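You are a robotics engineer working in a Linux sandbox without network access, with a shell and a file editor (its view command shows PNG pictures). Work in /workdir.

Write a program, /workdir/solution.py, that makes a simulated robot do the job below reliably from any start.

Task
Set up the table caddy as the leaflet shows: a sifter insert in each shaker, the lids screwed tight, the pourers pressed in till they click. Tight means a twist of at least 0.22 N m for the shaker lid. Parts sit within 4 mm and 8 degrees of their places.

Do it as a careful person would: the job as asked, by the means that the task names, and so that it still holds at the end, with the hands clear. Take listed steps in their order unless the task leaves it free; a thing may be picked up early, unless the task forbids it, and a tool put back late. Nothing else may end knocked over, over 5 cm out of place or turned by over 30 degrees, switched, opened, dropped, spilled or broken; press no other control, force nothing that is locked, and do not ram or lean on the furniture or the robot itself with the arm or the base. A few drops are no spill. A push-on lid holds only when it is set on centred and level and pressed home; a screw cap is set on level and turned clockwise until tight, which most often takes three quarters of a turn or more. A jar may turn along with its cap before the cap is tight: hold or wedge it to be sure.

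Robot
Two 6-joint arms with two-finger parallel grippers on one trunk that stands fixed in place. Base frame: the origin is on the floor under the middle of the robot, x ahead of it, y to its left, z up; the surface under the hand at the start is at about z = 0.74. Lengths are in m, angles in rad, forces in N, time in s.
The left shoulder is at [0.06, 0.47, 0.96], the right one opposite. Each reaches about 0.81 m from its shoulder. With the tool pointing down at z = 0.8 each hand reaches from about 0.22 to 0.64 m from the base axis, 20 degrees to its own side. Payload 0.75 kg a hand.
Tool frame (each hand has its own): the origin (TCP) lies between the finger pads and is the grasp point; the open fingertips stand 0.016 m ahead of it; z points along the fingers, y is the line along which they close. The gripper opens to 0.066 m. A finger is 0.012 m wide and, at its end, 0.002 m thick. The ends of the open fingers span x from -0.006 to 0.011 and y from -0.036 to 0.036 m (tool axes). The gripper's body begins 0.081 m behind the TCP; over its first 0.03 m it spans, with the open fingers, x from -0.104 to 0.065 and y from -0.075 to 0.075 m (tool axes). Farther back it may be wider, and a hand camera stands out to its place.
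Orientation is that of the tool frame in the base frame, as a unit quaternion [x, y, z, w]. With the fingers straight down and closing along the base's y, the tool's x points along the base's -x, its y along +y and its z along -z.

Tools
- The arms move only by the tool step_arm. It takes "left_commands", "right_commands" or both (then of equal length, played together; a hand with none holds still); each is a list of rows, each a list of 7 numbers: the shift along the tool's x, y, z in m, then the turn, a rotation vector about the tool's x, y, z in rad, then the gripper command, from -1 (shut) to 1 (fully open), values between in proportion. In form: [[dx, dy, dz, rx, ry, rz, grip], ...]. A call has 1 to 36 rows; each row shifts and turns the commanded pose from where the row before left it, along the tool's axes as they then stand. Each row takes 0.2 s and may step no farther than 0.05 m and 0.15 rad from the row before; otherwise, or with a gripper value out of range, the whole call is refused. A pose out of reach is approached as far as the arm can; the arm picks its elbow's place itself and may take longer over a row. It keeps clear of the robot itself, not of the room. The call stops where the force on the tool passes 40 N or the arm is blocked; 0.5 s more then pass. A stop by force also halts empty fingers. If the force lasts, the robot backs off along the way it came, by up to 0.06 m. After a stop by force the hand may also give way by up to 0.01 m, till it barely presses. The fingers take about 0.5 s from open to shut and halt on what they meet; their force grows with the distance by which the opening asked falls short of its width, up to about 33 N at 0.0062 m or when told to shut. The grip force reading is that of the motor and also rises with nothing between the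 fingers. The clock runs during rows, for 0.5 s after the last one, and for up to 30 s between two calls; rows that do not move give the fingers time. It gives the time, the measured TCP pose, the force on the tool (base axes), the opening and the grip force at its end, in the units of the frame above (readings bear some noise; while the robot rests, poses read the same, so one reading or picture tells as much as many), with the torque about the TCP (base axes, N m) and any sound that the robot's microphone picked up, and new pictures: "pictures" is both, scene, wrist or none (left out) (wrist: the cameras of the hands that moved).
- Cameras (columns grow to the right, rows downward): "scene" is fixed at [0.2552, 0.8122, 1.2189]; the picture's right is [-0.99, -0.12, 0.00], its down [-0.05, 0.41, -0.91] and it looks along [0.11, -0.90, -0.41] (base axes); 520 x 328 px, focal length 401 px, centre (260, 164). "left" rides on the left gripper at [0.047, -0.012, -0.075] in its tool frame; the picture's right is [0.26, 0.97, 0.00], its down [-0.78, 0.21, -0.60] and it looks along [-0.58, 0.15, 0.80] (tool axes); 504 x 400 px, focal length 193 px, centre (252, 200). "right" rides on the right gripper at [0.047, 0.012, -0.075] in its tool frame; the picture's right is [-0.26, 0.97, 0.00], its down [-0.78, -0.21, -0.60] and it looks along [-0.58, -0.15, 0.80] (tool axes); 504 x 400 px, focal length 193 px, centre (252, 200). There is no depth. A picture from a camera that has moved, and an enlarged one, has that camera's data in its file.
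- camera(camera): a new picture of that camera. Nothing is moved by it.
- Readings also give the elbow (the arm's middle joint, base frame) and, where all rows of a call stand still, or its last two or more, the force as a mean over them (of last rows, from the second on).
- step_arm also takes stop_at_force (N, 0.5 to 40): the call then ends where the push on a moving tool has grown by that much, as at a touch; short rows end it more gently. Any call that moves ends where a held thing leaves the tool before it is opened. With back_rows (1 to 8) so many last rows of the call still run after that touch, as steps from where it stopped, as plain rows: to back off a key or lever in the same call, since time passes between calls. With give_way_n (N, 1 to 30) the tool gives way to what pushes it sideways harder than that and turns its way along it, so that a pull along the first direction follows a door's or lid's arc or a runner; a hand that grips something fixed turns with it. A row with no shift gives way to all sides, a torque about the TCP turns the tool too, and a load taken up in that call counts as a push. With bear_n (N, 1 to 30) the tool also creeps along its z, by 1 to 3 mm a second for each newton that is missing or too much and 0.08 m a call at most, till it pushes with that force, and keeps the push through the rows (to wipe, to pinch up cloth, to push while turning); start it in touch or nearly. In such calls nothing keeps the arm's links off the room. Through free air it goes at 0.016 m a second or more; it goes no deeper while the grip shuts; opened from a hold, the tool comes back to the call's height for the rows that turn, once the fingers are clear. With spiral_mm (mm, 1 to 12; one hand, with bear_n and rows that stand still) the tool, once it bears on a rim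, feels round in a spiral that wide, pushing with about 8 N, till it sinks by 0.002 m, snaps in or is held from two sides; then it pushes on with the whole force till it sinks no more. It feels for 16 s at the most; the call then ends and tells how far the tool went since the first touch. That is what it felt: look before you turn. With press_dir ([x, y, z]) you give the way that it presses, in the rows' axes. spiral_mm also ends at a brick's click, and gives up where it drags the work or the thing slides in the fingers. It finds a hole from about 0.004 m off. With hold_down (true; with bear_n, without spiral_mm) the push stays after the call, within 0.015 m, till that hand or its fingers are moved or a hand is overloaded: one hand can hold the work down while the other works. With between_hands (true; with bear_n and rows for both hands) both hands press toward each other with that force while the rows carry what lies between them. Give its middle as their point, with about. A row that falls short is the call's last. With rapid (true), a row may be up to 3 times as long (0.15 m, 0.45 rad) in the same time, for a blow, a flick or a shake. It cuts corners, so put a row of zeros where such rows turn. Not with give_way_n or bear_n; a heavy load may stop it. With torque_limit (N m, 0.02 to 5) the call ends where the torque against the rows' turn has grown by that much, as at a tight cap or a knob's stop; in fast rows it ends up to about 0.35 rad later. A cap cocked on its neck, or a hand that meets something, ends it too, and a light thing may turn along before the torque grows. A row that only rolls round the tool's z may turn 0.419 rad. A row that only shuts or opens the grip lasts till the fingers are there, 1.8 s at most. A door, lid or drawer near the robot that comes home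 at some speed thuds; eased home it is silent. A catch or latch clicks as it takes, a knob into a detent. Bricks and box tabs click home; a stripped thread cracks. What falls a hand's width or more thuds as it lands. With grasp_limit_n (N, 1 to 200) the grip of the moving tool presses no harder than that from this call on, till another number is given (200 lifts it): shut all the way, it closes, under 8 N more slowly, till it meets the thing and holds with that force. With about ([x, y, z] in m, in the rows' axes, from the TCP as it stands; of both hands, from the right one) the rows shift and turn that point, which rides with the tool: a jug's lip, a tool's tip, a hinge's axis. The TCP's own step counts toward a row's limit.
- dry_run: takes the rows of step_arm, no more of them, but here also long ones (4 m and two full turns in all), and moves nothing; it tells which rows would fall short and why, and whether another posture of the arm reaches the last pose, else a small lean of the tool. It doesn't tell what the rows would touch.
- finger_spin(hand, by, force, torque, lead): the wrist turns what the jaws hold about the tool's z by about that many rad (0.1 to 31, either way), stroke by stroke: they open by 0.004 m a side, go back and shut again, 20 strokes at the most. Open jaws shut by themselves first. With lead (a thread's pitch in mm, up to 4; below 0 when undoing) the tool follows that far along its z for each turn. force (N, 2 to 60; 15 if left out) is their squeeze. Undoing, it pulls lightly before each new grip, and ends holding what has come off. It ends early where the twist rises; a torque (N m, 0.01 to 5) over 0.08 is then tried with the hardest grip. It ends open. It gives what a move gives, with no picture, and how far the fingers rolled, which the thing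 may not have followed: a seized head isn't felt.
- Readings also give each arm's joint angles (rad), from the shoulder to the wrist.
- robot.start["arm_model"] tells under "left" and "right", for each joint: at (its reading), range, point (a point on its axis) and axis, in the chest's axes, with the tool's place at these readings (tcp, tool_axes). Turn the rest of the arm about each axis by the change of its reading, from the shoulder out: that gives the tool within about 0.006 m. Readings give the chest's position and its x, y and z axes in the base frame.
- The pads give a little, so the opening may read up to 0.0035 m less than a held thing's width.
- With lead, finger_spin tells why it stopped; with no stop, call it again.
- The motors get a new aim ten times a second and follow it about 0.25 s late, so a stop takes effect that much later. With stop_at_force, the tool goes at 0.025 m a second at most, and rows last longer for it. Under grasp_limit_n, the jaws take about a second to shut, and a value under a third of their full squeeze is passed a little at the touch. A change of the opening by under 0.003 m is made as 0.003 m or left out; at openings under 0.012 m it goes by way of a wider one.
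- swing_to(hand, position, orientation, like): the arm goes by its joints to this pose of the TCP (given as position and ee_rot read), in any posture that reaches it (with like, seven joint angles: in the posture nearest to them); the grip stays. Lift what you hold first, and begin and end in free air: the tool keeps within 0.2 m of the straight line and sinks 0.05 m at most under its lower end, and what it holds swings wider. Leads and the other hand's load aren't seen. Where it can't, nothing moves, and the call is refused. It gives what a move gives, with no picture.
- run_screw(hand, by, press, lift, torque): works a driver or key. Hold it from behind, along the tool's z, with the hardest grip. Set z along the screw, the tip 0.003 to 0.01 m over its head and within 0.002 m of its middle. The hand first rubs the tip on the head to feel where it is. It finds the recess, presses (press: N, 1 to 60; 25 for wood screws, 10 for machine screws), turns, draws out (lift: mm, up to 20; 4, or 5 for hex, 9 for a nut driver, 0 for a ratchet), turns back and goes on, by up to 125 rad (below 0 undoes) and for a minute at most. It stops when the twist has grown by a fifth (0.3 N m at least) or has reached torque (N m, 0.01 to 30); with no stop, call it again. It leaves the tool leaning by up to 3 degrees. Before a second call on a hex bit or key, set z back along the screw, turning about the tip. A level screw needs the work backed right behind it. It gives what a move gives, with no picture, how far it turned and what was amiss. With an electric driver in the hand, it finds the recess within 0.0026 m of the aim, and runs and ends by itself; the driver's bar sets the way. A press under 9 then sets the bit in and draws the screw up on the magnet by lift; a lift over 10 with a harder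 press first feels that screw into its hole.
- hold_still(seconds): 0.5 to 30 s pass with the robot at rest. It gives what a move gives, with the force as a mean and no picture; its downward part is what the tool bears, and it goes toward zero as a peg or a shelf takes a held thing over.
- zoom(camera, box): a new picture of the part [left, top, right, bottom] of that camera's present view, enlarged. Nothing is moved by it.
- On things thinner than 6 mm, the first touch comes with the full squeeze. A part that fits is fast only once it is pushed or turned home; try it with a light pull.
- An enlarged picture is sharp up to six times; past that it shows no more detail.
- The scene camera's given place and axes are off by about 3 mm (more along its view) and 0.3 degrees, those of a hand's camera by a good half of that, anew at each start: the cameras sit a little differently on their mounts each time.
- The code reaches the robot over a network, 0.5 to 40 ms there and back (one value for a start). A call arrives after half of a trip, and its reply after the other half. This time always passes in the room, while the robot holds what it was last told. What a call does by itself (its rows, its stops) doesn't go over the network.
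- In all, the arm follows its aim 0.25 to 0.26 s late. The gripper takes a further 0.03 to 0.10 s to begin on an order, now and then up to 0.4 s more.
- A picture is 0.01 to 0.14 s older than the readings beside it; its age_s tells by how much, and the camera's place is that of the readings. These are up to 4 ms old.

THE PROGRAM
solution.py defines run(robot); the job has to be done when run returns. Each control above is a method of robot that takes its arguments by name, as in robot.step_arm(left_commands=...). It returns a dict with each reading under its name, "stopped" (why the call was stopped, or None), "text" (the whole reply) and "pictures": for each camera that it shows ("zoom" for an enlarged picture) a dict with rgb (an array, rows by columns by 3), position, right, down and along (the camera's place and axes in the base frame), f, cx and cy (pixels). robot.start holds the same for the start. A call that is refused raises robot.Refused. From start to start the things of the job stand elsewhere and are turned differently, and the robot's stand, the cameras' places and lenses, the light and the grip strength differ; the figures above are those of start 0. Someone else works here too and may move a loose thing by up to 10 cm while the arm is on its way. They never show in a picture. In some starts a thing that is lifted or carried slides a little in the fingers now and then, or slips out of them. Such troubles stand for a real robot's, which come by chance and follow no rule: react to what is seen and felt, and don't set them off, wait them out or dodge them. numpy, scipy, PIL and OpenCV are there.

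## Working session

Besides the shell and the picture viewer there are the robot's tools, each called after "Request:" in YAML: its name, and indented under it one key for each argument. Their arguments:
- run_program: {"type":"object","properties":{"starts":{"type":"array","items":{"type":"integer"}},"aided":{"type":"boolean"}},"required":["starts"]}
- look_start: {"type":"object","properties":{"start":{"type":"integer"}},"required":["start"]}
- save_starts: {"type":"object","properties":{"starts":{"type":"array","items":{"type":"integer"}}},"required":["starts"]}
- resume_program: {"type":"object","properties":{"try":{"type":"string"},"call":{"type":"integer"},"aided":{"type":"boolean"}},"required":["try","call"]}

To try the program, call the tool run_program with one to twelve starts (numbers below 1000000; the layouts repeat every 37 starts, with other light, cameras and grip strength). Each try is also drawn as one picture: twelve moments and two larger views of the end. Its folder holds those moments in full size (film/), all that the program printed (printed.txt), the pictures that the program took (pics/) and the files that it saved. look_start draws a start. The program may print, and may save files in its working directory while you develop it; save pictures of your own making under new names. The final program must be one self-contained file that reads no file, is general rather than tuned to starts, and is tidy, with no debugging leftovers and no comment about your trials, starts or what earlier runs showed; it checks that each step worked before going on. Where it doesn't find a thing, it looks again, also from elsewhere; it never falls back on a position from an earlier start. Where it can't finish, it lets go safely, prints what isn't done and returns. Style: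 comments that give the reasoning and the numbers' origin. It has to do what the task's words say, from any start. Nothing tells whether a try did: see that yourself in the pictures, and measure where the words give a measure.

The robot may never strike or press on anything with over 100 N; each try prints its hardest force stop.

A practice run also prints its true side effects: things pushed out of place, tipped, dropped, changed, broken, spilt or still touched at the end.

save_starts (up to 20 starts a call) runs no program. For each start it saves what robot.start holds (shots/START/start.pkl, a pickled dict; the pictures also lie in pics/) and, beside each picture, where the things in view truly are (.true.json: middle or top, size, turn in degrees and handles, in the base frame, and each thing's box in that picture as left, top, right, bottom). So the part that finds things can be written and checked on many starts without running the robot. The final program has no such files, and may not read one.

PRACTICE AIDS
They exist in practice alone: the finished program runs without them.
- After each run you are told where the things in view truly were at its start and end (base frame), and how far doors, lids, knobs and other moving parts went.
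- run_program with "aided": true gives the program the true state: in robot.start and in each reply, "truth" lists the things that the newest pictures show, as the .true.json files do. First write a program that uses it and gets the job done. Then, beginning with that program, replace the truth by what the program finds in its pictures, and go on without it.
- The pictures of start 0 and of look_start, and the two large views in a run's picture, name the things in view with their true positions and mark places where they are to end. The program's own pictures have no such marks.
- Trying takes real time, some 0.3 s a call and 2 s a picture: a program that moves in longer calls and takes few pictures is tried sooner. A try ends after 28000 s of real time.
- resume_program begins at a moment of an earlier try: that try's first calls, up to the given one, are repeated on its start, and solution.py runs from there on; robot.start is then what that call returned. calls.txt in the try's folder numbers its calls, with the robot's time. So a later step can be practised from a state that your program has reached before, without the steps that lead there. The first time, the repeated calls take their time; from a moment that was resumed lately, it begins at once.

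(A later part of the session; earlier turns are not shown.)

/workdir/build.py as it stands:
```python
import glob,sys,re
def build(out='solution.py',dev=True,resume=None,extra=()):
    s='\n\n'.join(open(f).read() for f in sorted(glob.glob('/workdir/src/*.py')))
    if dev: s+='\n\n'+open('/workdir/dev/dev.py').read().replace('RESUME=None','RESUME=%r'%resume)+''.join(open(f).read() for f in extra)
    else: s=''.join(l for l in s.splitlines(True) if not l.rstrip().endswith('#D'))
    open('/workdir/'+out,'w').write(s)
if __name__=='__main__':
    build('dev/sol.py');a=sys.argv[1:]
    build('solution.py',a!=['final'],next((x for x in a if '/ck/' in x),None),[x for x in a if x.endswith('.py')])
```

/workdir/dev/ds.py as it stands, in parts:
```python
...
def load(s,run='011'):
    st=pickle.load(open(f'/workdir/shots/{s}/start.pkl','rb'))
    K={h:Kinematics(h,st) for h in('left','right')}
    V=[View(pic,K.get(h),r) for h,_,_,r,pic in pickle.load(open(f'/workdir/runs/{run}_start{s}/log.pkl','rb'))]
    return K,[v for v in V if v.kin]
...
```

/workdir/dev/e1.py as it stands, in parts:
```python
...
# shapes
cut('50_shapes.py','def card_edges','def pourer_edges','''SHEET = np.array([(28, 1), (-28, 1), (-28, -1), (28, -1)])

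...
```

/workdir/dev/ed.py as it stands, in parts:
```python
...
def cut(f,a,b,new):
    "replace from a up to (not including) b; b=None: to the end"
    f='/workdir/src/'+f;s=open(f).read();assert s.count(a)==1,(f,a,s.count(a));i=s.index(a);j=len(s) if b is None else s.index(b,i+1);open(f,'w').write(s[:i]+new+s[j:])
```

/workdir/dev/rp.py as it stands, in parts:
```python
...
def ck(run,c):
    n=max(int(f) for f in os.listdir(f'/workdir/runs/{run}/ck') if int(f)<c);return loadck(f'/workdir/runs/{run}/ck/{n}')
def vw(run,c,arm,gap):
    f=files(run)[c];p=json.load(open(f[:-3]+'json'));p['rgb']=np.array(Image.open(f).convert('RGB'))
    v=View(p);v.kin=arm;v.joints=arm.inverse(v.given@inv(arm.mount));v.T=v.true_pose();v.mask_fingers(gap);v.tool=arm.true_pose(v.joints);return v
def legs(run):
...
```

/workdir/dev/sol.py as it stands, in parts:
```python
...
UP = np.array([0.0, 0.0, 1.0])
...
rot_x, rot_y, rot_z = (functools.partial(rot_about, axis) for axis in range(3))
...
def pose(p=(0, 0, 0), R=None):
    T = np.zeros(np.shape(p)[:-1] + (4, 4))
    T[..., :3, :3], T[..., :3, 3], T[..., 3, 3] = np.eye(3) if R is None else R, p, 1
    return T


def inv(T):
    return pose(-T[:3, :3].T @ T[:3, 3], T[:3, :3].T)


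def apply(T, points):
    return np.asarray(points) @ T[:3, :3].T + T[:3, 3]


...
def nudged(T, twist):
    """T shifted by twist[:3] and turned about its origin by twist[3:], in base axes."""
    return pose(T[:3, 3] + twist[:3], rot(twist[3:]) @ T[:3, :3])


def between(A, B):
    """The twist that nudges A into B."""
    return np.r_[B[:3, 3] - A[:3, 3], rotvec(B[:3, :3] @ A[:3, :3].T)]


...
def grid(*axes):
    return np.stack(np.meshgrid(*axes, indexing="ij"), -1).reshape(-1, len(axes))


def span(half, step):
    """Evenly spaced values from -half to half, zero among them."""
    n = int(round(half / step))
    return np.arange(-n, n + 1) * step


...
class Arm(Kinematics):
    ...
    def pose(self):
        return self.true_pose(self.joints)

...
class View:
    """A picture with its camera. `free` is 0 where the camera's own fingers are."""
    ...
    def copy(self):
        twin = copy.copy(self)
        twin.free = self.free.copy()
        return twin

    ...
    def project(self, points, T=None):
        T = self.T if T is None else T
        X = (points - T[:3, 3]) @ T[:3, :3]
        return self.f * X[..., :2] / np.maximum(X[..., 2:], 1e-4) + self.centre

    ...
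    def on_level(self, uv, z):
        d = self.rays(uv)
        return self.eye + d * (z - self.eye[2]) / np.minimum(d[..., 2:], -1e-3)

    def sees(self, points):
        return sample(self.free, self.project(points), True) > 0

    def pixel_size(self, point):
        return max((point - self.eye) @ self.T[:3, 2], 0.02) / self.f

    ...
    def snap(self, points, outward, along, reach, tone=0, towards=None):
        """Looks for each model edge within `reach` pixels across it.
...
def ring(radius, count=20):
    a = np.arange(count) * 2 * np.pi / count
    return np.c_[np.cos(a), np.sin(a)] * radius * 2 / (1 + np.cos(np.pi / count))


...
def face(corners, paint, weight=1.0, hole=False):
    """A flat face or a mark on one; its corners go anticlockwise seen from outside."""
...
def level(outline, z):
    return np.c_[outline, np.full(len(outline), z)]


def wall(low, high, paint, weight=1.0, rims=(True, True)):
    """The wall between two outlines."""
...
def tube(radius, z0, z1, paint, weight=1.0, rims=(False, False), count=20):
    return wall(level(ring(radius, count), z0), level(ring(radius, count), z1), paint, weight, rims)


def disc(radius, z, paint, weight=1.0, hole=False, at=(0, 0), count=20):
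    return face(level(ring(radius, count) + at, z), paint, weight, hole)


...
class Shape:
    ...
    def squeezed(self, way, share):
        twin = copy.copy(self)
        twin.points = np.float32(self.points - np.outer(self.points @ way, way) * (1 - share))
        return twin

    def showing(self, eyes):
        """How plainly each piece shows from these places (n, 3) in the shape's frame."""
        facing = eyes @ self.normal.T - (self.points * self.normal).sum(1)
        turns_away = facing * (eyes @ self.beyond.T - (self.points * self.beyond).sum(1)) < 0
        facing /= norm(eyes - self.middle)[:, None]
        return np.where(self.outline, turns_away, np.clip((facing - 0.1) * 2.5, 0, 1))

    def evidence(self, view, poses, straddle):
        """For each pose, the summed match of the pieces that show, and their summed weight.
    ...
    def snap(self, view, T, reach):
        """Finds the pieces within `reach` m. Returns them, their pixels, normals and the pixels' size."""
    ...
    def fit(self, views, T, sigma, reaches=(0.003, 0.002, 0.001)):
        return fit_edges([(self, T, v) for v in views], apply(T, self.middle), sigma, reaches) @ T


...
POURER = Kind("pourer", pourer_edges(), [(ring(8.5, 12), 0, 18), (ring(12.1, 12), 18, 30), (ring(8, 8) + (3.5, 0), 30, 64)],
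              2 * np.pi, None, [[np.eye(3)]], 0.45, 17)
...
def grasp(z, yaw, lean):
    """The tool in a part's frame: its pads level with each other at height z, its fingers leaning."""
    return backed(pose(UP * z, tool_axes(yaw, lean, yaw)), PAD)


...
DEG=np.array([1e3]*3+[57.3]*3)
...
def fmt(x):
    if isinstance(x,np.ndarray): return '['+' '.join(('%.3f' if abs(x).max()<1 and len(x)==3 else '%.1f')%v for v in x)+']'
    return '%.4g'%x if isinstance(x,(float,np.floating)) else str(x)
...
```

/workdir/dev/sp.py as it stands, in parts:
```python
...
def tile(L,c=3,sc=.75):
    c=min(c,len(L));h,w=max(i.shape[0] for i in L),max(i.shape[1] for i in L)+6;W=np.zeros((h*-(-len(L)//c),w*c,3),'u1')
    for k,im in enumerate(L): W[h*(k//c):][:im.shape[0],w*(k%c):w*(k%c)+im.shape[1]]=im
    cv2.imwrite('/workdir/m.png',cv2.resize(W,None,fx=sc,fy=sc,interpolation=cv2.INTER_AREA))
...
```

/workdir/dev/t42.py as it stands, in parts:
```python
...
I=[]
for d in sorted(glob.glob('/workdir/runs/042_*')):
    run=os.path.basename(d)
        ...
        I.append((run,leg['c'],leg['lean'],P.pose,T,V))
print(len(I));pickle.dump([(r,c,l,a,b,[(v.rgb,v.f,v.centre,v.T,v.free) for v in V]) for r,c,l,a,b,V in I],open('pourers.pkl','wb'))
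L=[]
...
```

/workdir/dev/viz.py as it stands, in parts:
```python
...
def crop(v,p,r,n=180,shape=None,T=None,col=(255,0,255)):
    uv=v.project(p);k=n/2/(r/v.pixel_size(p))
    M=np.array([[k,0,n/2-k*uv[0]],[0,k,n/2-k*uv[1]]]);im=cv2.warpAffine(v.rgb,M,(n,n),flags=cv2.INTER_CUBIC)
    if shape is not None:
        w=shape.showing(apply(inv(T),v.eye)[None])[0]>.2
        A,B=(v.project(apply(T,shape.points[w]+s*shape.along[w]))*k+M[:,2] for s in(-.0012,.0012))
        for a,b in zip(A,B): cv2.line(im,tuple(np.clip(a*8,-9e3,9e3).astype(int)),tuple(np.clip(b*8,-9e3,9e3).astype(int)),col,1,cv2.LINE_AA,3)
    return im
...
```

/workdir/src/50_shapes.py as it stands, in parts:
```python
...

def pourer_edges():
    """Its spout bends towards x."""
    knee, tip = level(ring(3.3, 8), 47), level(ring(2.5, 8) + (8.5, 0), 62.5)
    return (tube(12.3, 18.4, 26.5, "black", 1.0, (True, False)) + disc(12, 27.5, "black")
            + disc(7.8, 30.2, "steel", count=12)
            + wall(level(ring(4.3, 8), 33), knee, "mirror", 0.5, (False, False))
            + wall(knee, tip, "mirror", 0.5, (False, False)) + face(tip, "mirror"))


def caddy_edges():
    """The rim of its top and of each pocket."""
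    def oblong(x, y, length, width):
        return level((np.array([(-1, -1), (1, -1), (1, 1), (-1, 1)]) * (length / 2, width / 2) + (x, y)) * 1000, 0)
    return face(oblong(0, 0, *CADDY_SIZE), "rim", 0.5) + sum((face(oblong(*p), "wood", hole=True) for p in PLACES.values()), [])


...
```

View /workdir/m.png

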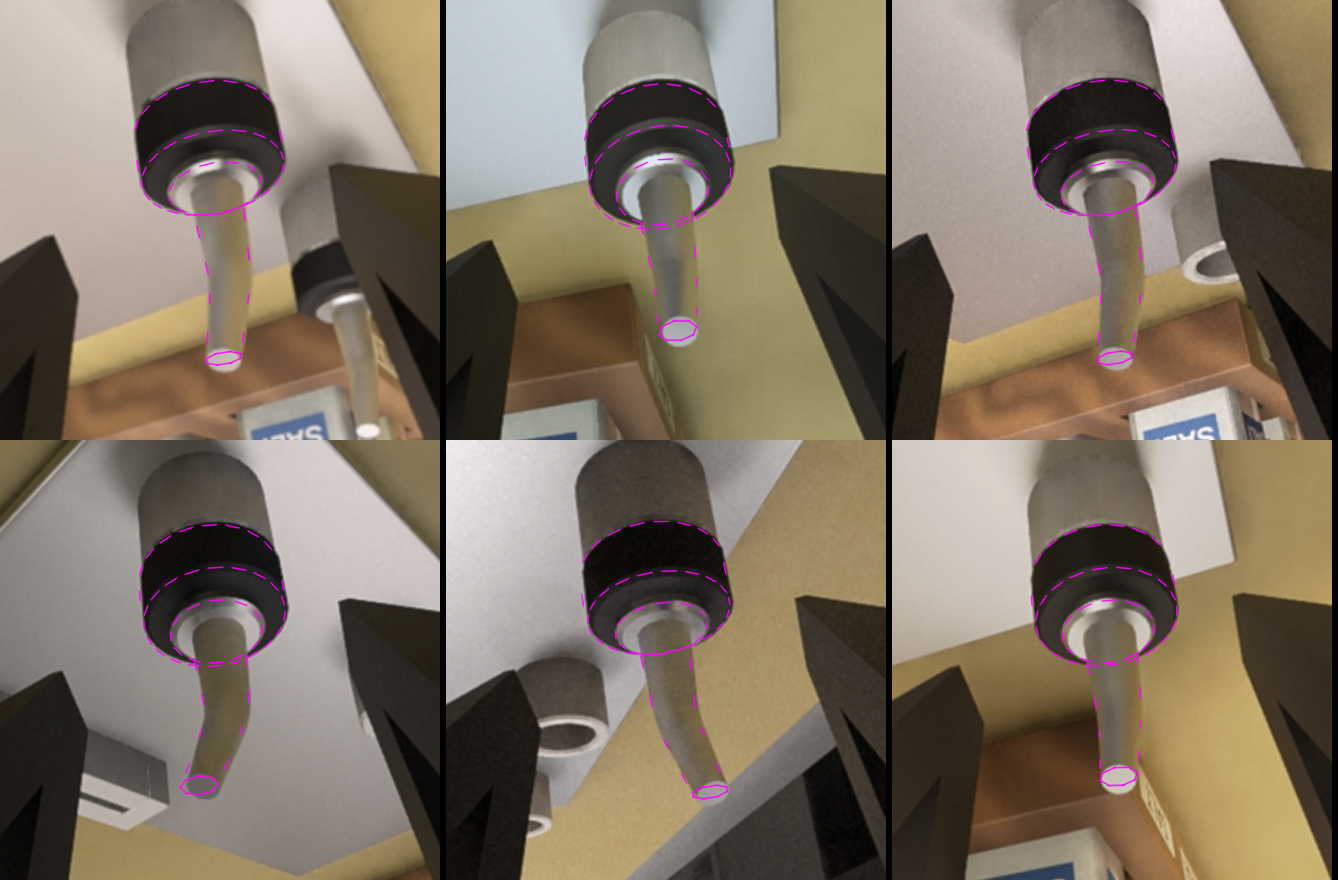

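```bash
cd /workdir/dev; export OMP_NUM_THREADS=1 OPENBLAS_NUM_THREADS=1; cat > t43.py <<'E'
from hd import *
import pickle
from scipy.optimize import least_squares
def mk(t):
    v=View.__new__(View);v.rgb,v.f,v.centre,v.T,v.free=t;return v
I=[(r,c,l,a,b,[mk(t) for t in V]) for r,c,l,a,b,V in pickle.load(open('pourers.pkl','rb'))]
names='R z0 R1 z1 capR capz baseR kneeR kneez tipR tipx tipz tilt'.split()
th=np.array([12.3,18.4,12,27.5,7.8,30.2,4.3,3.3,47,2.5,8.5,63.5,.45])
def model(t):
    R,z0,R1,z1,capR,capz,baseR,kneeR,kneez,tipR,tipx,tipz,tilt=t
    knee=level(ring(kneeR,8),0)@rot_y(tilt/2).T+[0,0,kneez];tip=level(ring(tipR,8),0)@rot_y(tilt).T+[tipx,0,tipz]
    return Shape(tube(R,z0,26.5,"black",1.0,(True,False))+disc(R1,z1,"black")+disc(capR,capz,"steel",count=12)
      +wall(level(ring(baseR,8),32),knee,"mirror",.5,(False,False))+wall(knee,tip,"mirror",.5,(False,False))+face(tip,"mirror"))
X=np.zeros((len(I),4))
for k,(r,c,l,a,b,V) in enumerate(I): X[k]=[*((b-a)[:2,3]*1e3),0,0]
def P(k,x):
    a,b=I[k][3:5];return pose(np.r_[a[:2,3]+x[:2]/1e3,.758+x[2]/1e3],rot_z(x[3]/57.3)@b[:3,:3])
for k in range(len(I)): X[k,2]=(I[k][4][2,3]-.758)*1e3
for it in range(5):
    S=model(th);E=[]
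    for k,inst in enumerate(I):
        T=P(k,X[k]);R=T[:3,:3].T
        for v in inst[5]:
            n=(S.showing(apply(inv(T),v.eye)[None])[0]>.3)&v.sees(apply(T,S.points));size=v.pixel_size(apply(T,S.middle))
            uv,nor,st=v.snap(apply(T,S.points[n]),S.outward[n]@R,S.along[n]@R,max((.0012 if it<2 else .0007)/size,1.5),S.tone[n]);ok=st>.04
            E.append((k,v,np.flatnonzero(n)[ok],uv[ok],nor[ok],size))
    def res(z):
        t=z[:len(th)];x=z[len(th):].reshape(-1,4);S2=model(t);assert len(S2.points)==len(S.points)
        Ts=[P(k,x[k]) for k in range(len(I))]
        r=np.concatenate([((v.project(apply(Ts[k],S2.points[n]))-uv)*nor).sum(1)*size*1e3/.25 for k,v,n,uv,nor,size in E])
        return r,np.r_[(x/[1,1,.5,30]+[0,0,.6,0]).ravel()*2,(t-th)/2]
    z=np.r_[th,X.ravel()];r,p=res(z);w=1/np.sqrt(1+r**2)
    f=lambda z:(lambda r,p:np.r_[r*w,p])(*res(z));f0=f(z)
    J=np.zeros((len(f0),len(z)))
    for j in range(len(th)): e=np.zeros(len(z));e[j]=.01;J[:,j]=(f(z+e)-f0)/.01
    own=np.r_[np.concatenate([np.full(len(e[2]),e[0]) for e in E]),np.repeat(np.arange(len(I)),4),np.full(len(th),-1)]
    for j in range(4):
        e=np.zeros(len(z));e[len(th)+j::4]=.02;d=(f(z+e)-f0)/.02
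        for k in range(len(I)): J[own==k,len(th)+4*k+j]=d[own==k]
    z=z-np.linalg.lstsq(J,f0,rcond=None)[0];th,X=z[:len(th)],z[len(th):].reshape(-1,4)
    print(np.median(abs(r))*.25,dict(zip(names,th.round(2).tolist())),X.mean(0).round(2),X.std(0).round(2))
S=model(th);L=[]
for k in range(0,len(I),7): T=P(k,X[k]);L.append(crop(I[k][5][1],apply(T,UP*.036),.036,440,S,T)[...,::-1])
tile(L,3,1)
E
python3 t43.py
```

```text
0.28302227139455843 {'R': 12.53, 'z0': 17.53, 'R1': 12.35, 'z1': 26.94, 'capR': 8.07, 'capz': 29.55, 'baseR': 4.4, 'kneeR': 3.47, 'kneez': 46.93, 'tipR': 2.48, 'tipx': 8.37, 'tipz': 63.19, 'tilt': 0.48} [-1.55 -0.11 -0.3   0.17] [0.99 0.78 0.7  1.8 ]
0.19970171570766934 {'R': 12.53, 'z0': 17.27, 'R1': 12.45, 'z1': 26.74, 'capR': 8.14, 'capz': 29.39, 'baseR': 4.45, 'kneeR': 3.51, 'kneez': 46.85, 'tipR': 2.49, 'tipx': 8.3, 'tipz': 63.02, 'tilt': 0.49} [-1.52  0.06 -0.3   0.08] [1.02 0.89 0.57 2.28]
0.16098526381669945 {'R': 12.51, 'z0': 17.21, 'R1': 12.5, 'z1': 26.7, 'capR': 8.18, 'capz': 29.38, 'baseR': 4.47, 'kneeR': 3.52, 'kneez': 46.85, 'tipR': 2.49, 'tipx': 8.23, 'tipz': 62.97, 'tilt': 0.5} [-1.51  0.08 -0.3  -0.03] [1.01 0.91 0.55 2.63]
0.15820964408974714 {'R': 12.49, 'z0': 17.19, 'R1': 12.53, 'z1': 26.68, 'capR': 8.19, 'capz': 29.4, 'baseR': 4.48, 'kneeR': 3.53, 'kneez': 46.85, 'tipR': 2.49, 'tipx': 8.18, 'tipz': 62.93, 'tilt': 0.5} [-1.5   0.07 -0.3  -0.12] [1.   0.91 0.54 2.92]
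0.15478368273499093 {'R': 12.48, 'z0': 17.19, 'R1': 12.56, 'z1': 26.65, 'capR': 8.2, 'capz': 29.42, 'baseR': 4.48, 'kneeR': 3.53, 'kneez': 46.87, 'tipR': 2.5, 'tipx': 8.14, 'tipz': 62.92, 'tilt': 0.5} [-1.49  0.06 -0.3  -0.27] [0.99 0.9  0.53 3.37]
```

View /workdir/m.png

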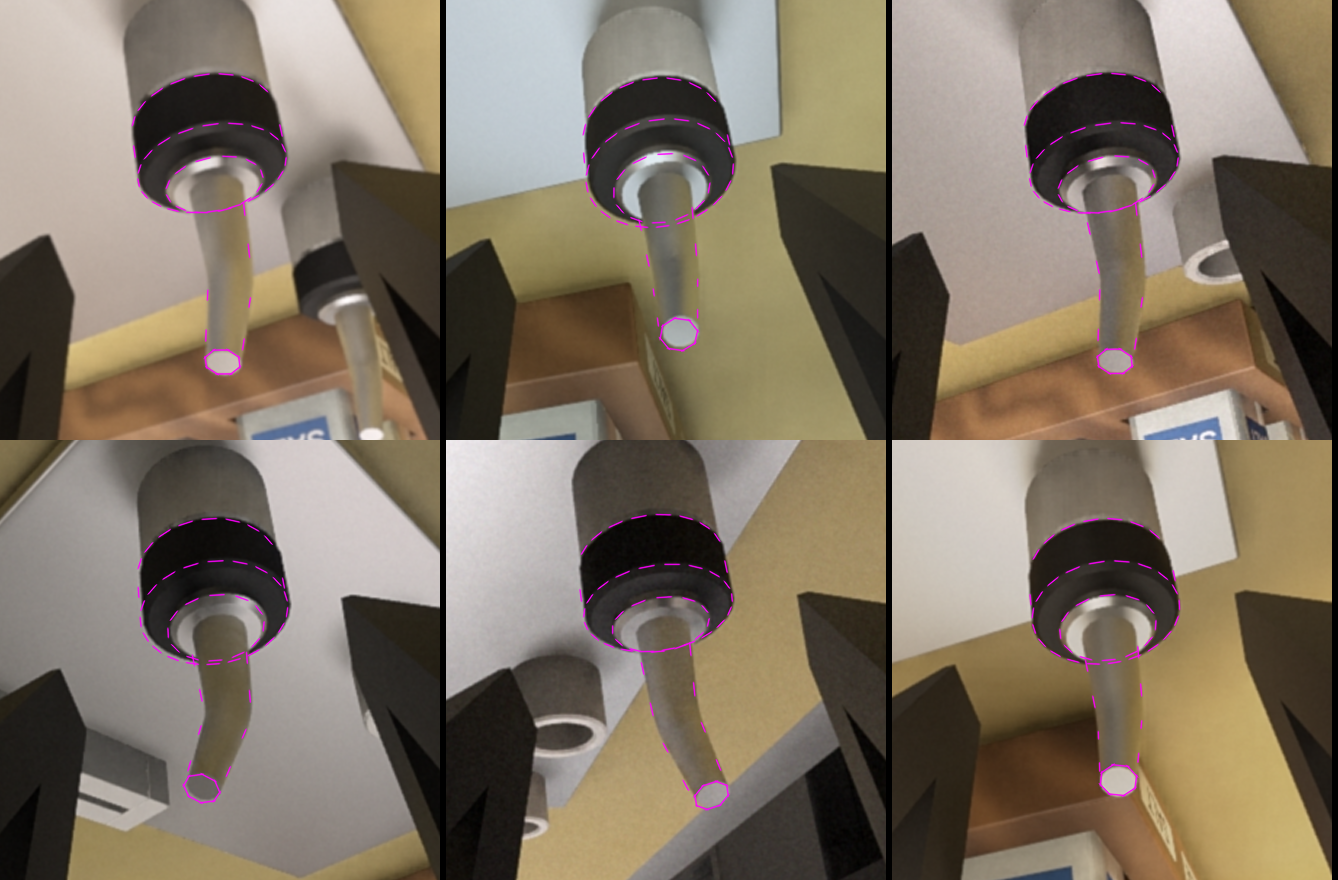

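```bash
cd /workdir/dev; export OMP_NUM_THREADS=1 OPENBLAS_NUM_THREADS=1; cat > t44.py <<'E'
from hd import *
import pickle
def model(t):
    R,z0,R1,z1,capR,capz,baseR,kneeR,kneez,tipR,tipx,tipz,tilt,pR,pz,pR0,pz0,pR2=t[:18]
    knee=level(ring(kneeR,8),0)@rot_y(tilt/2).T+[0,0,kneez];tip=level(ring(tipR,8),0)@rot_y(tilt).T+[tipx,0,tipz]
    return Shape(tube(R,z0,26.5,"black",1.0,(True,False))+disc(R1,z1,"black")+disc(capR,capz,"steel",count=12)
      +wall(level(ring(baseR,8),32),knee,"mirror",.5,(False,False))+wall(knee,tip,"mirror",.5,(False,False))+face(tip,"mirror")
      +wall(level(ring(pR0,12),pz0),level(ring(pR,12),pz),'black',1,(True,False))+wall(level(ring(pR,12),pz),level(ring(pR2,12),12),'black',1,(False,False)))
names='R z0 R1 z1 capR capz baseR kneeR kneez tipR tipx tipz tilt pR pz pR0 pz0 pR2 sq'.split()
th=np.array([12.5,18,12.5,27.5,8.2,30.2,4.5,3.5,47.7,2.5,8.2,63.7,.5,7.5,6,5,0,8,1.])
I=[]
for d in sorted(glob.glob('/workdir/runs/042_*')):
    run=os.path.basename(d)
    for leg in legs(run):
        ev=[e for e in leg['ev'] if e[1]=='held'][:1]
        if leg['kind'] is not POURER or not ev or leg['seat']=='None' or float(ev[0][2].split()[-1])<.022 or float(ev[0][2].split()[3])<.33: continue
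        job=ck(run,leg['c']+1);W=job.world;arm=[a for a in job.arms if a.name==leg['arm']][0]
        v=vw(run,ev[0][0],arm,.0232);seat=[s for st in W.steps for s in st if s.kind is POURER and s.name==leg['seat']][0]
        S=model(th);Ts=[]
        for yaw in np.arange(24)*np.pi/12: Ts.append(v.tool@inv(grasp(.024,yaw,leg['lean'])))
        tw=grid(span(.003,.0015),[0],span(.003,.0015));Ts=np.array([v.tool@pose(t)@inv(v.tool)@T for T in Ts for t in tw])
        g,s=S.evidence(v,np.float32(Ts),.0015);k=(g/(s+.02)).argmax();T0=Ts[k//len(tw)*len(tw)+len(tw)//2]
        T=S.fit([v],Ts[k],[.002]*3+[.02,.02,.1])
        I.append((run,ev[0][0],T0,T,v))
print(len(I))
def P(k,x): return nudged(pose(apply(I[k][2],UP*.024)),x/DEG)@pose(-apply(I[k][2],UP*.024))@I[k][2]
X=np.array([between(pose(apply(a,UP*.024)),b@inv(a)@pose(apply(a,UP*.024)))*DEG for r,c,a,b,v in I])
def pts(S,k,T,sq): return S.squeezed(T[:3,:3].T@I[k][4].tool[:3,1],sq).points
for it in range(4):
    S=model(th);E=[]
    for k,inst in enumerate(I):
        T=P(k,X[k]);R=T[:3,:3].T;v=inst[4];Q=pts(S,k,T,th[-1])
        n=(S.showing(apply(inv(T),v.eye)[None])[0]>.3)&v.sees(apply(T,Q));size=v.pixel_size(apply(T,S.middle))
        uv,nor,st=v.snap(apply(T,Q[n]),S.outward[n]@R,S.along[n]@R,max((.0012 if it<2 else .0007)/size,1.5),S.tone[n]);ok=st>.04
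        E.append((k,v,np.flatnonzero(n)[ok],uv[ok],nor[ok],size))
    if not it: th0=th.copy()
    def res(z):
        t=z[:len(th)];x=z[len(th):].reshape(-1,6);S2=model(t);assert len(S2.points)==len(S.points)
        Ts=[P(k,x[k]) for k in range(len(I))]
        r=np.concatenate([((v.project(apply(Ts[k],pts(S2,k,Ts[k],t[-1])[n]))-uv)*nor).sum(1)*size*1e3/.25 for k,v,n,uv,nor,size in E])
        return r,np.r_[(x/[3,3,3,1.5,1.5,30]).ravel()*2,(t-th0)/np.r_[[.01]*13,[1]*5,.1]]
    z=np.r_[th,X.ravel()];r,p=res(z);w=1/np.sqrt(1+r**2)
    f=lambda z:(lambda r,p:np.r_[r*w,p])(*res(z));f0=f(z)
    J=np.zeros((len(f0),len(z)))
    for j in range(len(th)): e=np.zeros(len(z));e[j]=.01;J[:,j]=(f(z+e)-f0)/.01
    own=np.r_[np.concatenate([np.full(len(e[2]),e[0]) for e in E]),np.repeat(np.arange(len(I)),6),np.full(len(th),-1)]
    for j in range(6):
        e=np.zeros(len(z));e[len(th)+j::6]=.02;d=(f(z+e)-f0)/.02
        for k in range(len(I)): J[own==k,len(th)+6*k+j]=d[own==k]
    z=z-np.linalg.lstsq(J,f0,rcond=None)[0];th,X=z[:len(th)],z[len(th):].reshape(-1,6)
    print(np.median(abs(r))*.25,dict(list(zip(names,th.round(2).tolist()))[13:]),X.mean(0).round(2),X.std(0).round(2))
S=model(th);L=[]
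for k in range(0,len(I),6): T=P(k,X[k]);L.append(crop(I[k][4],apply(T,UP*.036),.04,440,S.squeezed(T[:3,:3].T@I[k][4].tool[:3,1],th[-1]),T)[...,::-1])
tile(L,3,1)
E
python3 t44.py
```

```text
35
0.24627327026637402 {'pR': 7.99, 'pz': 5.77, 'pR0': 5.84, 'pz0': 0.8, 'pR2': 7.92, 'sq': 0.98} [ 0.09  0.04 -1.88  0.06 -0.1   0.18] [1.21 1.65 1.4  0.56 0.57 5.51]
0.18998238086690758 {'pR': 8.16, 'pz': 5.65, 'pR0': 6.02, 'pz0': 0.96, 'pR2': 7.89, 'sq': 0.97} [ 0.05  0.01 -1.86  0.07 -0.15  0.38] [1.12 1.54 1.36 0.59 0.6  5.99]
0.13870986163523785 {'pR': 8.16, 'pz': 5.65, 'pR0': 6.18, 'pz0': 1.1, 'pR2': 7.95, 'sq': 0.97} [ 0.02  0.01 -1.84  0.09 -0.21  0.6 ] [1.05 1.47 1.33 0.63 0.61 6.09]
0.13002197313338706 {'pR': 8.21, 'pz': 5.63, 'pR0': 6.15, 'pz0': 1.07, 'pR2': 7.92, 'sq': 0.97} [ 0.02  0.01 -1.83  0.09 -0.21  0.54] [1.02 1.43 1.31 0.63 0.63 6.19]
```

View /workdir/m.png

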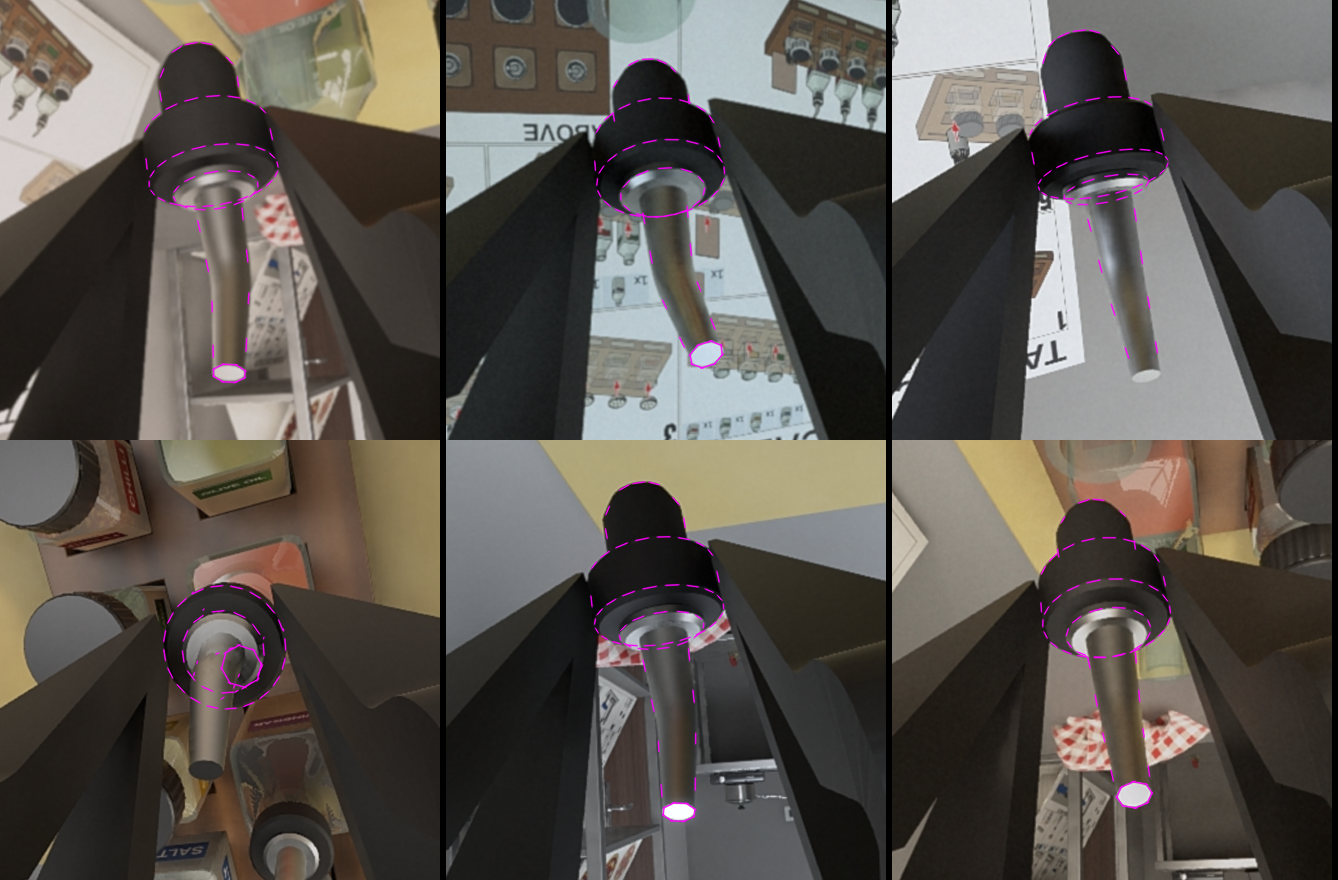

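```bash
cd /workdir; ls runs/042_start137 runs/042_start137/film; for f in runs/03[789]_*/log.txt; do awk -v f=$f '/LEG/{leg=$0} /!! .*left the tool/{print f, substr(leg,1,40), substr($0,1,45)}' $f; done; df -h /workdir | tail -1
```

```text
runs/042_start137:
calls.txt
ck
film
film.png
log.txt
pics
printed.txt
solution.py

runs/042_start137/film:
00_0s.png
01_48s.png
02_86s.png
03_160s.png
04_223s.png
05_358s.png
06_500s.png
07_729s.png
08_853s.png
09_1051s.png
10_1227s.png
11_1485s.png
runs/037_start46/log.txt 2405 2632 LEG chilli oil left 2.243 0.02 2420 2660 !! step_arm stopped in row 4 (left 
runs/037_start71/log.txt 714 885 LEG lid left 0.992 0.046 0.012 - 770 1018 !! step_arm stopped in row 33 (right
runs/037_start71/log.txt 714 885 LEG lid left 0.992 0.046 0.012 - 774 1031 !! step_arm stopped in row 18 (right
/dev/vda        252G  7.2G   74G   9% /
```

```bash
cd /workdir; for sc in 135:813 136:516 138:982 140:431 146:434; do s=${sc%:*}; c=${sc#*:}; echo == $s; awk -v c=$c '$1<=c && /LEG/{buf=""} $1<=c{buf=buf"\n"$0} END{print buf}' runs/042_start$s/log.txt | grep -v " way \| ck \|confirm" | cut -c1-110 | head -24; done
```

```text
== 135

766 786 LEG insert left 0.6753 0.036 0.01239 0.6 [0.342 0.217 0.762] cheese [0.484 -0.049 0.833]
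774 795 at [0.3 -0.4 0.6 0.0 0.3 -0.1]
776 797 grip 0.0346 0.036 [-0.4 -0.0 -0.9 0.1 -0.3 0.2]
781 804 held 0.6138 [-0.8 0.7 0.3 -0.1 0.4 0.0] 0.0346
783 805 caddy 0.7088 [-0.7 0.7 -0.9 0.3 -0.4 0.3]
785 807  dip [-0.6 -0.3 0.9 -0.0 -0.0 0.1] -1.317
787 812  up [-0.809 0.276 -0.980]
788 812  in [1.3 -2.6 -1.3] [-10.8, 13.0, 4.4]
789 814  wiggle [1.1 -0.4 -1.7]
793 818 held 0.6069 [-0.4 -0.0 0.6 -0.1 0.0 0.0] 0.0346
795 820 caddy 0.6957 [0.2 -0.6 -0.6 0.4 -0.2 -0.2]
797 822  dip [0.6 1.2 0.4 -0.1 0.2 0.1] -2.382
799 826  up [0.8 1.4 -1.2]
800 827  in [0.2 -2.2 -2.0] [-12.4, 13.0, 5.8]
801 829  wiggle [0.1 -1.8 -2.2]
805 833 held 0.6169 [0.1 -0.2 0.4 -0.0 -0.0 0.0] 0.0346
807 834 caddy 0.7119 [-0.2 -1.3 -0.6 0.6 -0.1 0.2]
809 836  dip [-0.9 -0.2 -1.3 -0.1 0.1 0.1] -0.9749
811 841  up [-1.7 -0.7 -0.8]
812 842  in [2.7 -1.1 -2.2] [-10.5, 13.4, 4.6]
813 844  wiggle [1.9 -0.2 -2.5]
813 844 TROUBLE the insert does not go in
== 136

469 508 LEG insert left 1.891 0.036 0.01239 0.6 [0.555 0.017 0.846] chilli flakes [0.554 0.016 0.833]
478 522 at [0.1 -0.9 0.5 0.1 -0.1 0.2]
480 524 grip 0.0328 0.036 [-0.4 -2.2 -0.5 0.1 -0.0 -0.4]
484 528 held 0.2424 [-0.3 -1.2 0.1 -0.0 0.8 -0.0] 0.0328
486 529 caddy 0.6579 [2.1 0.4 -1.2 -0.2 0.2 -0.3]
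488 532  dip [0.6 -0.0 2.1 0.1 -0.4 -0.2] 0.678
490 536  up [-2.0 2.0 -0.8]
491 537  in [-0.061 -0.593 -0.859] [-12.8, 13.0, 5.2]
492 539  wiggle [2.3 -0.4 -0.8]
496 543 held 0.3562 [-1.3 -0.9 -0.7 0.0 -0.0 -0.0] 0.0328
498 544 caddy 0.6676 [-0.3 -0.7 -1.2 0.1 0.1 0.1]
500 546  dip [-0.8 0.5 2.1 0.1 -0.4 0.1] 0.1339
502 551  up [-1.9 1.4 -0.7]
503 551  in [1.7 -0.2 -1.1] [-4.8, 5.4, 7.4]
504 553  wiggle [2.3 -0.9 -0.7]
508 558 held 0.2733 [-0.6 -0.5 0.1 -0.2 0.5 0.1] 0.0328
510 558 caddy 0.6863 [0.1 0.3 -0.5 0.2 0.1 -1.1]
512 561  dip [1.1 0.7 1.3 -0.2 -0.2 -0.1] 1.513
514 565  up [-2.6 1.1 -1.4]
515 566  in [2.3 -1.0 -0.1] [-13.4, 14.6, 7.1]
516 568  wiggle [0.0 -1.1 -1.1]
516 568 TROUBLE the insert does not go in
== 138

935 938 LEG insert left 0.04 0.036 0.01077 0.3 [0.388 0.119 0.762] chilli flakes [0.493 0.036 0.833]
943 949 at [0.7 1.5 1.3 -0.2 -0.3 0.4]
945 952 grip 0.0349 0.036 [0.2 1.4 -1.6 0.1 -0.1 -0.2]
950 962 held 0.6235 [0.6 0.8 -0.1 0.1 0.2 -0.0] 0.0349
952 963 caddy 0.7088 [0.6 1.0 0.2 0.1 0.0 0.4]
954 965  dip [0.8 0.7 -0.2 0.0 -0.3 -0.1] 2.511
956 969  up [-1.5 1.8 -2.2]
957 970  in [0.7 -1.1 -2.5] [-11.7, 12.4, 5.9]
958 972  wiggle [1.5 -1.4 -2.2]
962 976 held 0.5907 [0.1 -0.2 -0.0 0.1 0.1 -0.0] 0.0349
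964 977 caddy 0.7044 [-0.2 -0.3 -0.1 0.0 0.0 -0.1]
966 979  dip [0.1 0.4 0.1 -0.3 -0.3 0.2] 1.808
968 984  up [-2.2 1.3 -1.7]
969 984  in [2.0 -1.7 -2.0] [-13.5, 13.8, 6.5]
970 986  wiggle [2.0 -1.2 -2.2]
974 990 held 0.5939 [-0.0 0.3 -0.2 0.0 -0.0 0.0] 0.0349
976 992 caddy 0.7033 [0.1 -0.0 0.1 0.1 0.0 0.1]
978 994  dip [-0.2 -0.1 0.1 0.1 -0.2 -0.2] 1.299
980 998  up [-1.9 1.3 -2.0]
981 999  in [0.7 -0.9 -2.2] [-10.7, 12.7, 5.2]
982 1001  wiggle [1.4 -0.7 -2.3]
982 1001 TROUBLE the insert does not go in
== 140

384 387 LEG insert left 0.4352 0.036 0.01161 0.45 [0.322 0.336 0.762] chilli flakes [0.525 0.048 0.833]
392 400 at [0.2 -0.8 -0.2 -0.0 -0.2 0.1]
394 402 grip 0.0348 0.036 [0.8 0.6 -0.2 0.4 -0.1 -0.3]
399 409 held 0.4685 [-2.2 -1.3 -3.6 0.1 -7.5 -0.0] 0.0348
401 410 caddy 0.7751 [0.9 -1.2 -0.3 0.1 0.2 -0.1]
403 413  dip [4.1 0.0 6.5 -0.4 -0.9 0.2] 6.814
405 417  up [-1.6 1.8 0.4]
406 418  in [1.6 -1.8 0.7] [-15.6, 14.2, 7.3]
407 420  wiggle [1.7 -1.6 0.4]
411 424 held 0.3185 [0.5 0.0 -1.6 -0.0 -1.0 0.0] 0.0348
413 425 caddy 0.788 [0.2 0.0 -0.6 -0.0 0.4 0.1]
415 428  dip [1.9 0.4 5.2 -0.1 -0.7 -0.3] 4.605
417 432  up [-1.5 1.5 0.6]
418 433  in [0.526 -0.823 0.478] [-15.4, 15.0, 7.3]
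419 435  wiggle [1.2 -1.3 0.7]
423 439 held 0.3608 [0.6 0.4 -1.5 -0.1 -1.1 0.0] 0.0348
425 440 caddy 0.7859 [0.5 0.1 -0.6 -0.0 0.4 -0.1]
427 442  dip [2.1 -0.5 5.3 -0.2 -0.6 -0.2] 5.036
429 447  up [-1.4 0.7 0.3]
430 448  in [0.267 -0.391 0.445] [-16.5, 15.4, 7.2]
431 450  wiggle [0.721 -0.738 0.575]
431 450 TROUBLE the insert does not go in
== 146

386 388 LEG insert left 1.434 0.036 0.01239 0.6 [0.388 0.169 0.761] salt [0.436 -0.122 0.833]
395 403 at [0.8 -2.8 1.8 0.5 -0.2 -0.3]
397 405 grip 0.0348 0.036 [-1.5 0.2 -2.3 0.0 0.2 -0.1]
402 413 held 0.7449 [-0.5 0.0 0.7 -0.2 -0.9 0.1] 0.0348
404 414 caddy 0.6105 [1.5 -0.7 0.2 0.3 0.3 0.1]
406 416  dip [-0.3 -1.5 2.1 -0.5 -0.0 0.0] -2.348
408 421  up [-0.9 0.8 -1.2]
409 422  in [0.4 -2.2 -1.2] [-11.0, 19.6, 4.1]
410 424  wiggle [1.6 -2.1 -1.0]
414 428 held 0.7447 [-0.4 -0.1 0.9 -0.0 -0.5 0.0] 0.0348
416 429 caddy 0.6426 [-0.7 -0.3 0.3 0.3 0.1 -0.1]
418 432  dip [-1.0 -1.9 1.4 -0.3 0.3 -0.1] -1.653
420 436  up [-2.5 -1.0 -1.1]
421 437  in [1.2 -1.2 -1.1] [-9.2, 20.0, 3.9]
422 439  wiggle [1.0 -2.3 -0.6]
426 443 held 0.7553 [-0.4 0.4 0.4 -0.1 -0.2 0.0] 0.0348
428 444 caddy 0.6284 [0.4 -0.3 0.6 0.3 0.2 0.1]
430 446  dip [-1.0 -0.7 0.3 0.2 -0.0 -0.2] -1.347
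432 451  up [-1.7 0.9 -1.3]
433 452  in [0.9 -1.5 -2.0] [-10.7, 19.4, 3.8]
434 454  wiggle [2.2 -0.1 -2.3]
434 454 TROUBLE the insert does not go in
```

```bash
cd /workdir; cat src/20_*.py | sed -n 1,80p; cat dev/sv.py dev/t35.py dev/ed.py
```

```text
# ---------------------------------------------------------------- the arms' kinematics
# Link lengths as robot.start["arm_model"] gives them. The upper arm has a 0.06 m dog-leg.
UPPER_ARM, FOREARM, HAND = 0.3059, 0.3, 0.1997
DOG_LEG = np.arctan2(0.06, 0.3)
LINK_TO_TOOL = np.array([[0.0, 0, 1], [0, 1, 0], [-1, 0, 0]])
# Joint ranges with a margin; the elbow also stays 0.2 rad short of a straight arm.
JOINT_LOW = np.array([-1.7, -1.2, DOG_LEG + 0.2, -2.6, 0.12, -2.95])
JOINT_HIGH = np.array([1.7, 1.17, 2.6, 2.6, 2.12, 2.95])


class Kinematics:
    """One arm. Joints: shoulder yaw and pitch, elbow, forearm roll, wrist pitch, wrist roll.

    The true joints are the read ones plus constant offsets and a sag that grows with the
    reach. These, and how the camera sits on its mount, are in `errors` once calibrated."""

    # How large each error may be: six offsets, two sags, the camera's shift and turn.
    SIGMA = np.array([0.02, 0.012, 0.012, 0.05, 0.03, 0.04, 0.01, 0.01] + [0.002] * 3 + [0.003] * 3)

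    def __init__(self, name, start):
        self.name = name
        self.side = -1 if name == "left" else 1  # the left arm is the right one mirrored
        self.shoulder = np.array(start["arm_model"][name]["point"][1]) + start["chest position"]
        self.errors = np.zeros(len(self.SIGMA))
        self.cast = np.zeros(3, np.float32)  # its camera's colour cast
        picture = start["pictures"][name]
        self.mount = inv(self.read_pose(start)) @ camera_pose(picture)
        self.focal, self.frame = picture["f"], np.array(picture["rgb"].shape[1::-1])

    def read_pose(self, reply):
        R = Rotation.from_quat(reply[self.name + "_ee_rot"]).as_matrix()
        return pose(reply[self.name + "_position"], R)

    def read_joints(self, reply):
        a, s = reply[self.name + "_joint angles"], self.side
        return np.array([s * a[0], a[1], a[3], s * a[4], a[5], s * a[6]])

    def links(self, q):
        """The forearm's pose, at the wrist, and the tool's; for one set of joints or for many."""
        yaw, pitch, bend, roll, flex, spin = q.T
        upper = rot_z(yaw) @ rot_y(pitch + DOG_LEG - np.pi / 2)
        forearm = rot_z(yaw) @ rot_y(pitch + bend - np.pi / 2)
        wrist = self.shoulder + UPPER_ARM * upper[..., 0] + FOREARM * forearm[..., 0]
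        R = forearm @ rot_x(roll) @ rot_y(flex) @ rot_x(spin) @ LINK_TO_TOOL
        return pose(wrist, forearm), pose(wrist + HAND * R[..., 2], R)

    def forward(self, q):
        return self.links(q)[1]

    def inverse(self, T):
        """Elbow-up joints for poses (..., 4, 4); NaN where the wrist is out of reach."""
        R = T[..., :3, :3]
        w = T[..., :3, 3] - HAND * R[..., 2] - self.shoulder
        c = ((w ** 2).sum(-1) - UPPER_ARM ** 2 - FOREARM ** 2) / (2 * UPPER_ARM * FOREARM)
        bend = np.arccos(np.where(abs(c) < 1, c, np.nan))
        yaw = np.arctan2(w[..., 1], w[..., 0])
        rise = np.arctan2(w[..., 2], np.hypot(w[..., 0], w[..., 1])) + np.arctan2(
            FOREARM * np.sin(bend), UPPER_ARM + FOREARM * np.cos(bend))
        dip = bend - rise
        x = np.stack([np.cos(yaw) * np.cos(dip), np.sin(yaw) * np.cos(dip), -np.sin(dip)], -1)
        y = np.stack([-np.sin(yaw), np.cos(yaw), 0 * yaw], -1)
        M = np.stack([x, y, np.cross(x, y)], -2) @ R @ LINK_TO_TOOL.T
        return np.stack([yaw, np.pi / 2 - DOG_LEG - rise, bend + DOG_LEG,
                         np.arctan2(M[..., 1, 0], -M[..., 2, 0]),
                         np.arccos(np.clip(M[..., 0, 0], -1, 1)),
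                         np.arctan2(M[..., 0, 1], M[..., 0, 2])], -1)

    def offsets(self, q, errors=None):
        e = self.errors if errors is None else errors
        upper, fore = np.sin(q[1] + DOG_LEG), np.sin(q[1] + q[2])  # the links' lever arms
        return e[:6] + [0, e[6] * (upper + fore - 1.5), e[7] * (fore - 1), 0, 0, 0]

    def correction(self, q, errors=None):
        """What turns a pose read at the joints q into the true one."""
        return self.forward(q + self.offsets(q, errors)) @ inv(self.forward(q))

    def remount(self, errors=None):
        """The true camera in the frame of the given one."""
        e = self.errors if errors is None else errors
        return pose(e[8:11], rot(e[11:14]))
from rp import *
import glob
def survey(run,fresh=True):
    job=ck(run,260);F=files(run);C=[c for c in F if c<=164];V=[]
    for a in job.arms:
        if fresh: a.errors=np.zeros_like(a.errors)
    for i,c in enumerate(C): V.append(vw(run,c,job.arms[i>=48],.066))
    return job,V
RUNS=sorted(os.path.basename(d) for d in glob.glob('/workdir/runs/039_*')+glob.glob('/workdir/runs/04*_start*') if os.path.exists(d+'/ck'))
def calibrated(run):
    job,V=survey(run,False);f=f'/workdir/dev/cal_{run}.pkl'
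    if os.path.exists(f):
        e,c,b=pickle.load(open(f,'rb'))
        for a,x in zip(job.arms,e): a.errors=x
        for v in V: v.T=v.true_pose()
    else:
        c,b=job.world.first_caddy,job.world.board;pickle.dump(([a.errors for a in job.arms],c,b),open(f,'wb'))
    W=World(b,c);W.tray=find_tray(V[::3],W);W.leaflet=find_leaflet(V[::3],W)
    return job,V,W
def cal(run):
    job,V=survey(run,False);e,c,b=pickle.load(open(f'cal_{run}.pkl','rb'))
    for a,x in zip(job.arms,e): a.errors=x
    for v in V: v.T=v.true_pose()
    return job,V,loadck(f'w_{run}.pkl')
def later(run,job,a,b):
    out=[]
    for c,f in files(run).items():
        if a<c<=b:
            p=json.load(open(f[:-3]+'json'));arm=job.arms[int(p.get('of',p.get('camera',''))=='right')] if 0 else None
            vs=[vw(run,c,k,.066) for k in job.arms if np.isfinite(k.inverse(camera_pose(p)@inv(k.mount))).all()]
            name=p.get('camera')
            out.append(next((v for v in vs if v.kin.name==name),vs[0]))
    return out
from sv import *
import time
for run in RUNS[int(sys.argv[1])::2]:
    if run[:3] not in sys.argv[2]: continue
    t=time.time();job,V,W=calibrated(run);faint=find_parts(V,W);find_parts(V,W,share=.8)
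    sol.Pk(open(f'w_{run}.pkl','wb')).dump(W)
    print(run,len(W.parts),[k.name for k in W.lacking],[(round(m,2),k.name,fmt(p)) for m,k,p in faint[:3]],'%.0f'%(time.time()-t),flush=True)
def sub(f,a,b):
    f='/workdir/src/'+f;s=open(f).read();assert s.count(a)==1,(f,a,s.count(a));open(f,'w').write(s.replace(a,b))
def cut(f,a,b,new):
    "replace from a up to (not including) b; b=None: to the end"
    f='/workdir/src/'+f;s=open(f).read();assert s.count(a)==1,(f,a,s.count(a));i=s.index(a);j=len(s) if b is None else s.index(b,i+1);open(f,'w').write(s[:i]+new+s[j:])
```

```bash
cd /workdir/dev; export OMP_NUM_THREADS=1 OPENBLAS_NUM_THREADS=1; cat > e.py <<'E'
from ed import *
cut('50_shapes.py','def pourer_edges','def caddy_edges','''def pourer_edges():
    """Its plug, which is narrower at the foot; the collar and its cap; the spout, bent towards x."""
    knee, tip = (level(ring(radius, 8), 0) @ rot_y(bend).T + at
                 for radius, bend, at in [(3.5, 0.25, (0, 0, 47.7)), (2.5, 0.5, (8.2, 0, 63.7))])
    return (wall(level(ring(6.1, 12), 1), level(ring(8.1, 12), 5.6), "black", 1.0, (True, False))
            + tube(8.1, 5.6, 13, "black", count=12)
            + tube(12.5, 18, 26.5, "black", 1.0, (True, False)) + disc(12.5, 27.5, "black")
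            + disc(8.2, 30.2, "steel", count=12)
            + wall(level(ring(4.5, 8), 32), knee, "mirror", 0.5, (False, False))
            + wall(knee, tip, "mirror", 0.5, (False, False)) + face(tip, "mirror"))


''')
E
python3 e.py; cd ..; python3 build.py; cd dev; cat > t45.py <<'E'
from sv import *
# lying pourer: brute force in single views
S=POURER.shape;L=[]
def find(run,cs,armn,near,z,gap=.04):
    job=ck(run,cs[0]);arm=[a for a in job.arms if a.name==armn][0];V=[vw(run,c,arm,gap) for c in cs]
    Rs=np.array([rot_z(h)@rot_y(t)@rot_z(r) for h in np.arange(36)*np.pi/18 for t in np.pi/2+span(.4,.1) for r in np.arange(12)*np.pi/6])
    hull=np.vstack([level(ring(5.8,12),0),level(ring(8.1,12),5.6),level(ring(12.5,12),18),level(ring(12.5,12),27.5),level(ring(2.5,8)+(8.2,0),63.7),level(ring(3.5,8),47.7)])/1e3
    best=(0,)
    for xy in grid(span(.008,.002),span(.008,.002)):
        P=pose(np.c_[near+xy-(Rs@[0,0,.022])[:,:2],z-(Rs[:,2]@hull.T).min(1)],Rs)
        g,s=sum(np.array(S.evidence(v,np.float32(P),.002)) for v in V);m=g/(s+.02);k=m.argmax()
        if m[k]>best[0]: best=(m[k],P[k])
    T=S.fit(V,best[1],[.003,.003,.001,.1,.1,.1]);print(run,best[0],fmt(T[:3,3]),'up in part',T[2,:3].round(2),'low',apply(T,hull)[:,2].min().round(4))
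    L.append(crop(V[0],apply(T,UP*.03),.045,400,S,T)[...,::-1])
job=ck('042_start143',1122);v=vw('042_start143',1122,job.arms[0],.04);p=v.on_level(np.array([(1047-766)/.75,(768-600)/.75]),.752);print(p)
find('042_start143',[1122,1125,1136,1139],'left',p[:2],.74)
job=ck('042_start146',1278);v=vw('042_start146',1278,job.arms[1],.04);p=v.on_level(np.array([(1110-766)/.75,(315-300)/.75]),.766);print(p)
find('042_start146',[1278],'right',p[:2],.754)
tile(L,3,1)
E
python3 t45.py
```

```text
[0.622 0.038 0.752]
042_start143 0.6975786243917763 [0.634 0.054 0.761] up in part [ 0.78  0.54 -0.31] low 0.7404
[ 0.334 -0.253  0.766]
042_start146 0.6633988259783969 [0.356 -0.239 0.758] up in part [0.43 0.79 0.43] low 0.7528
```

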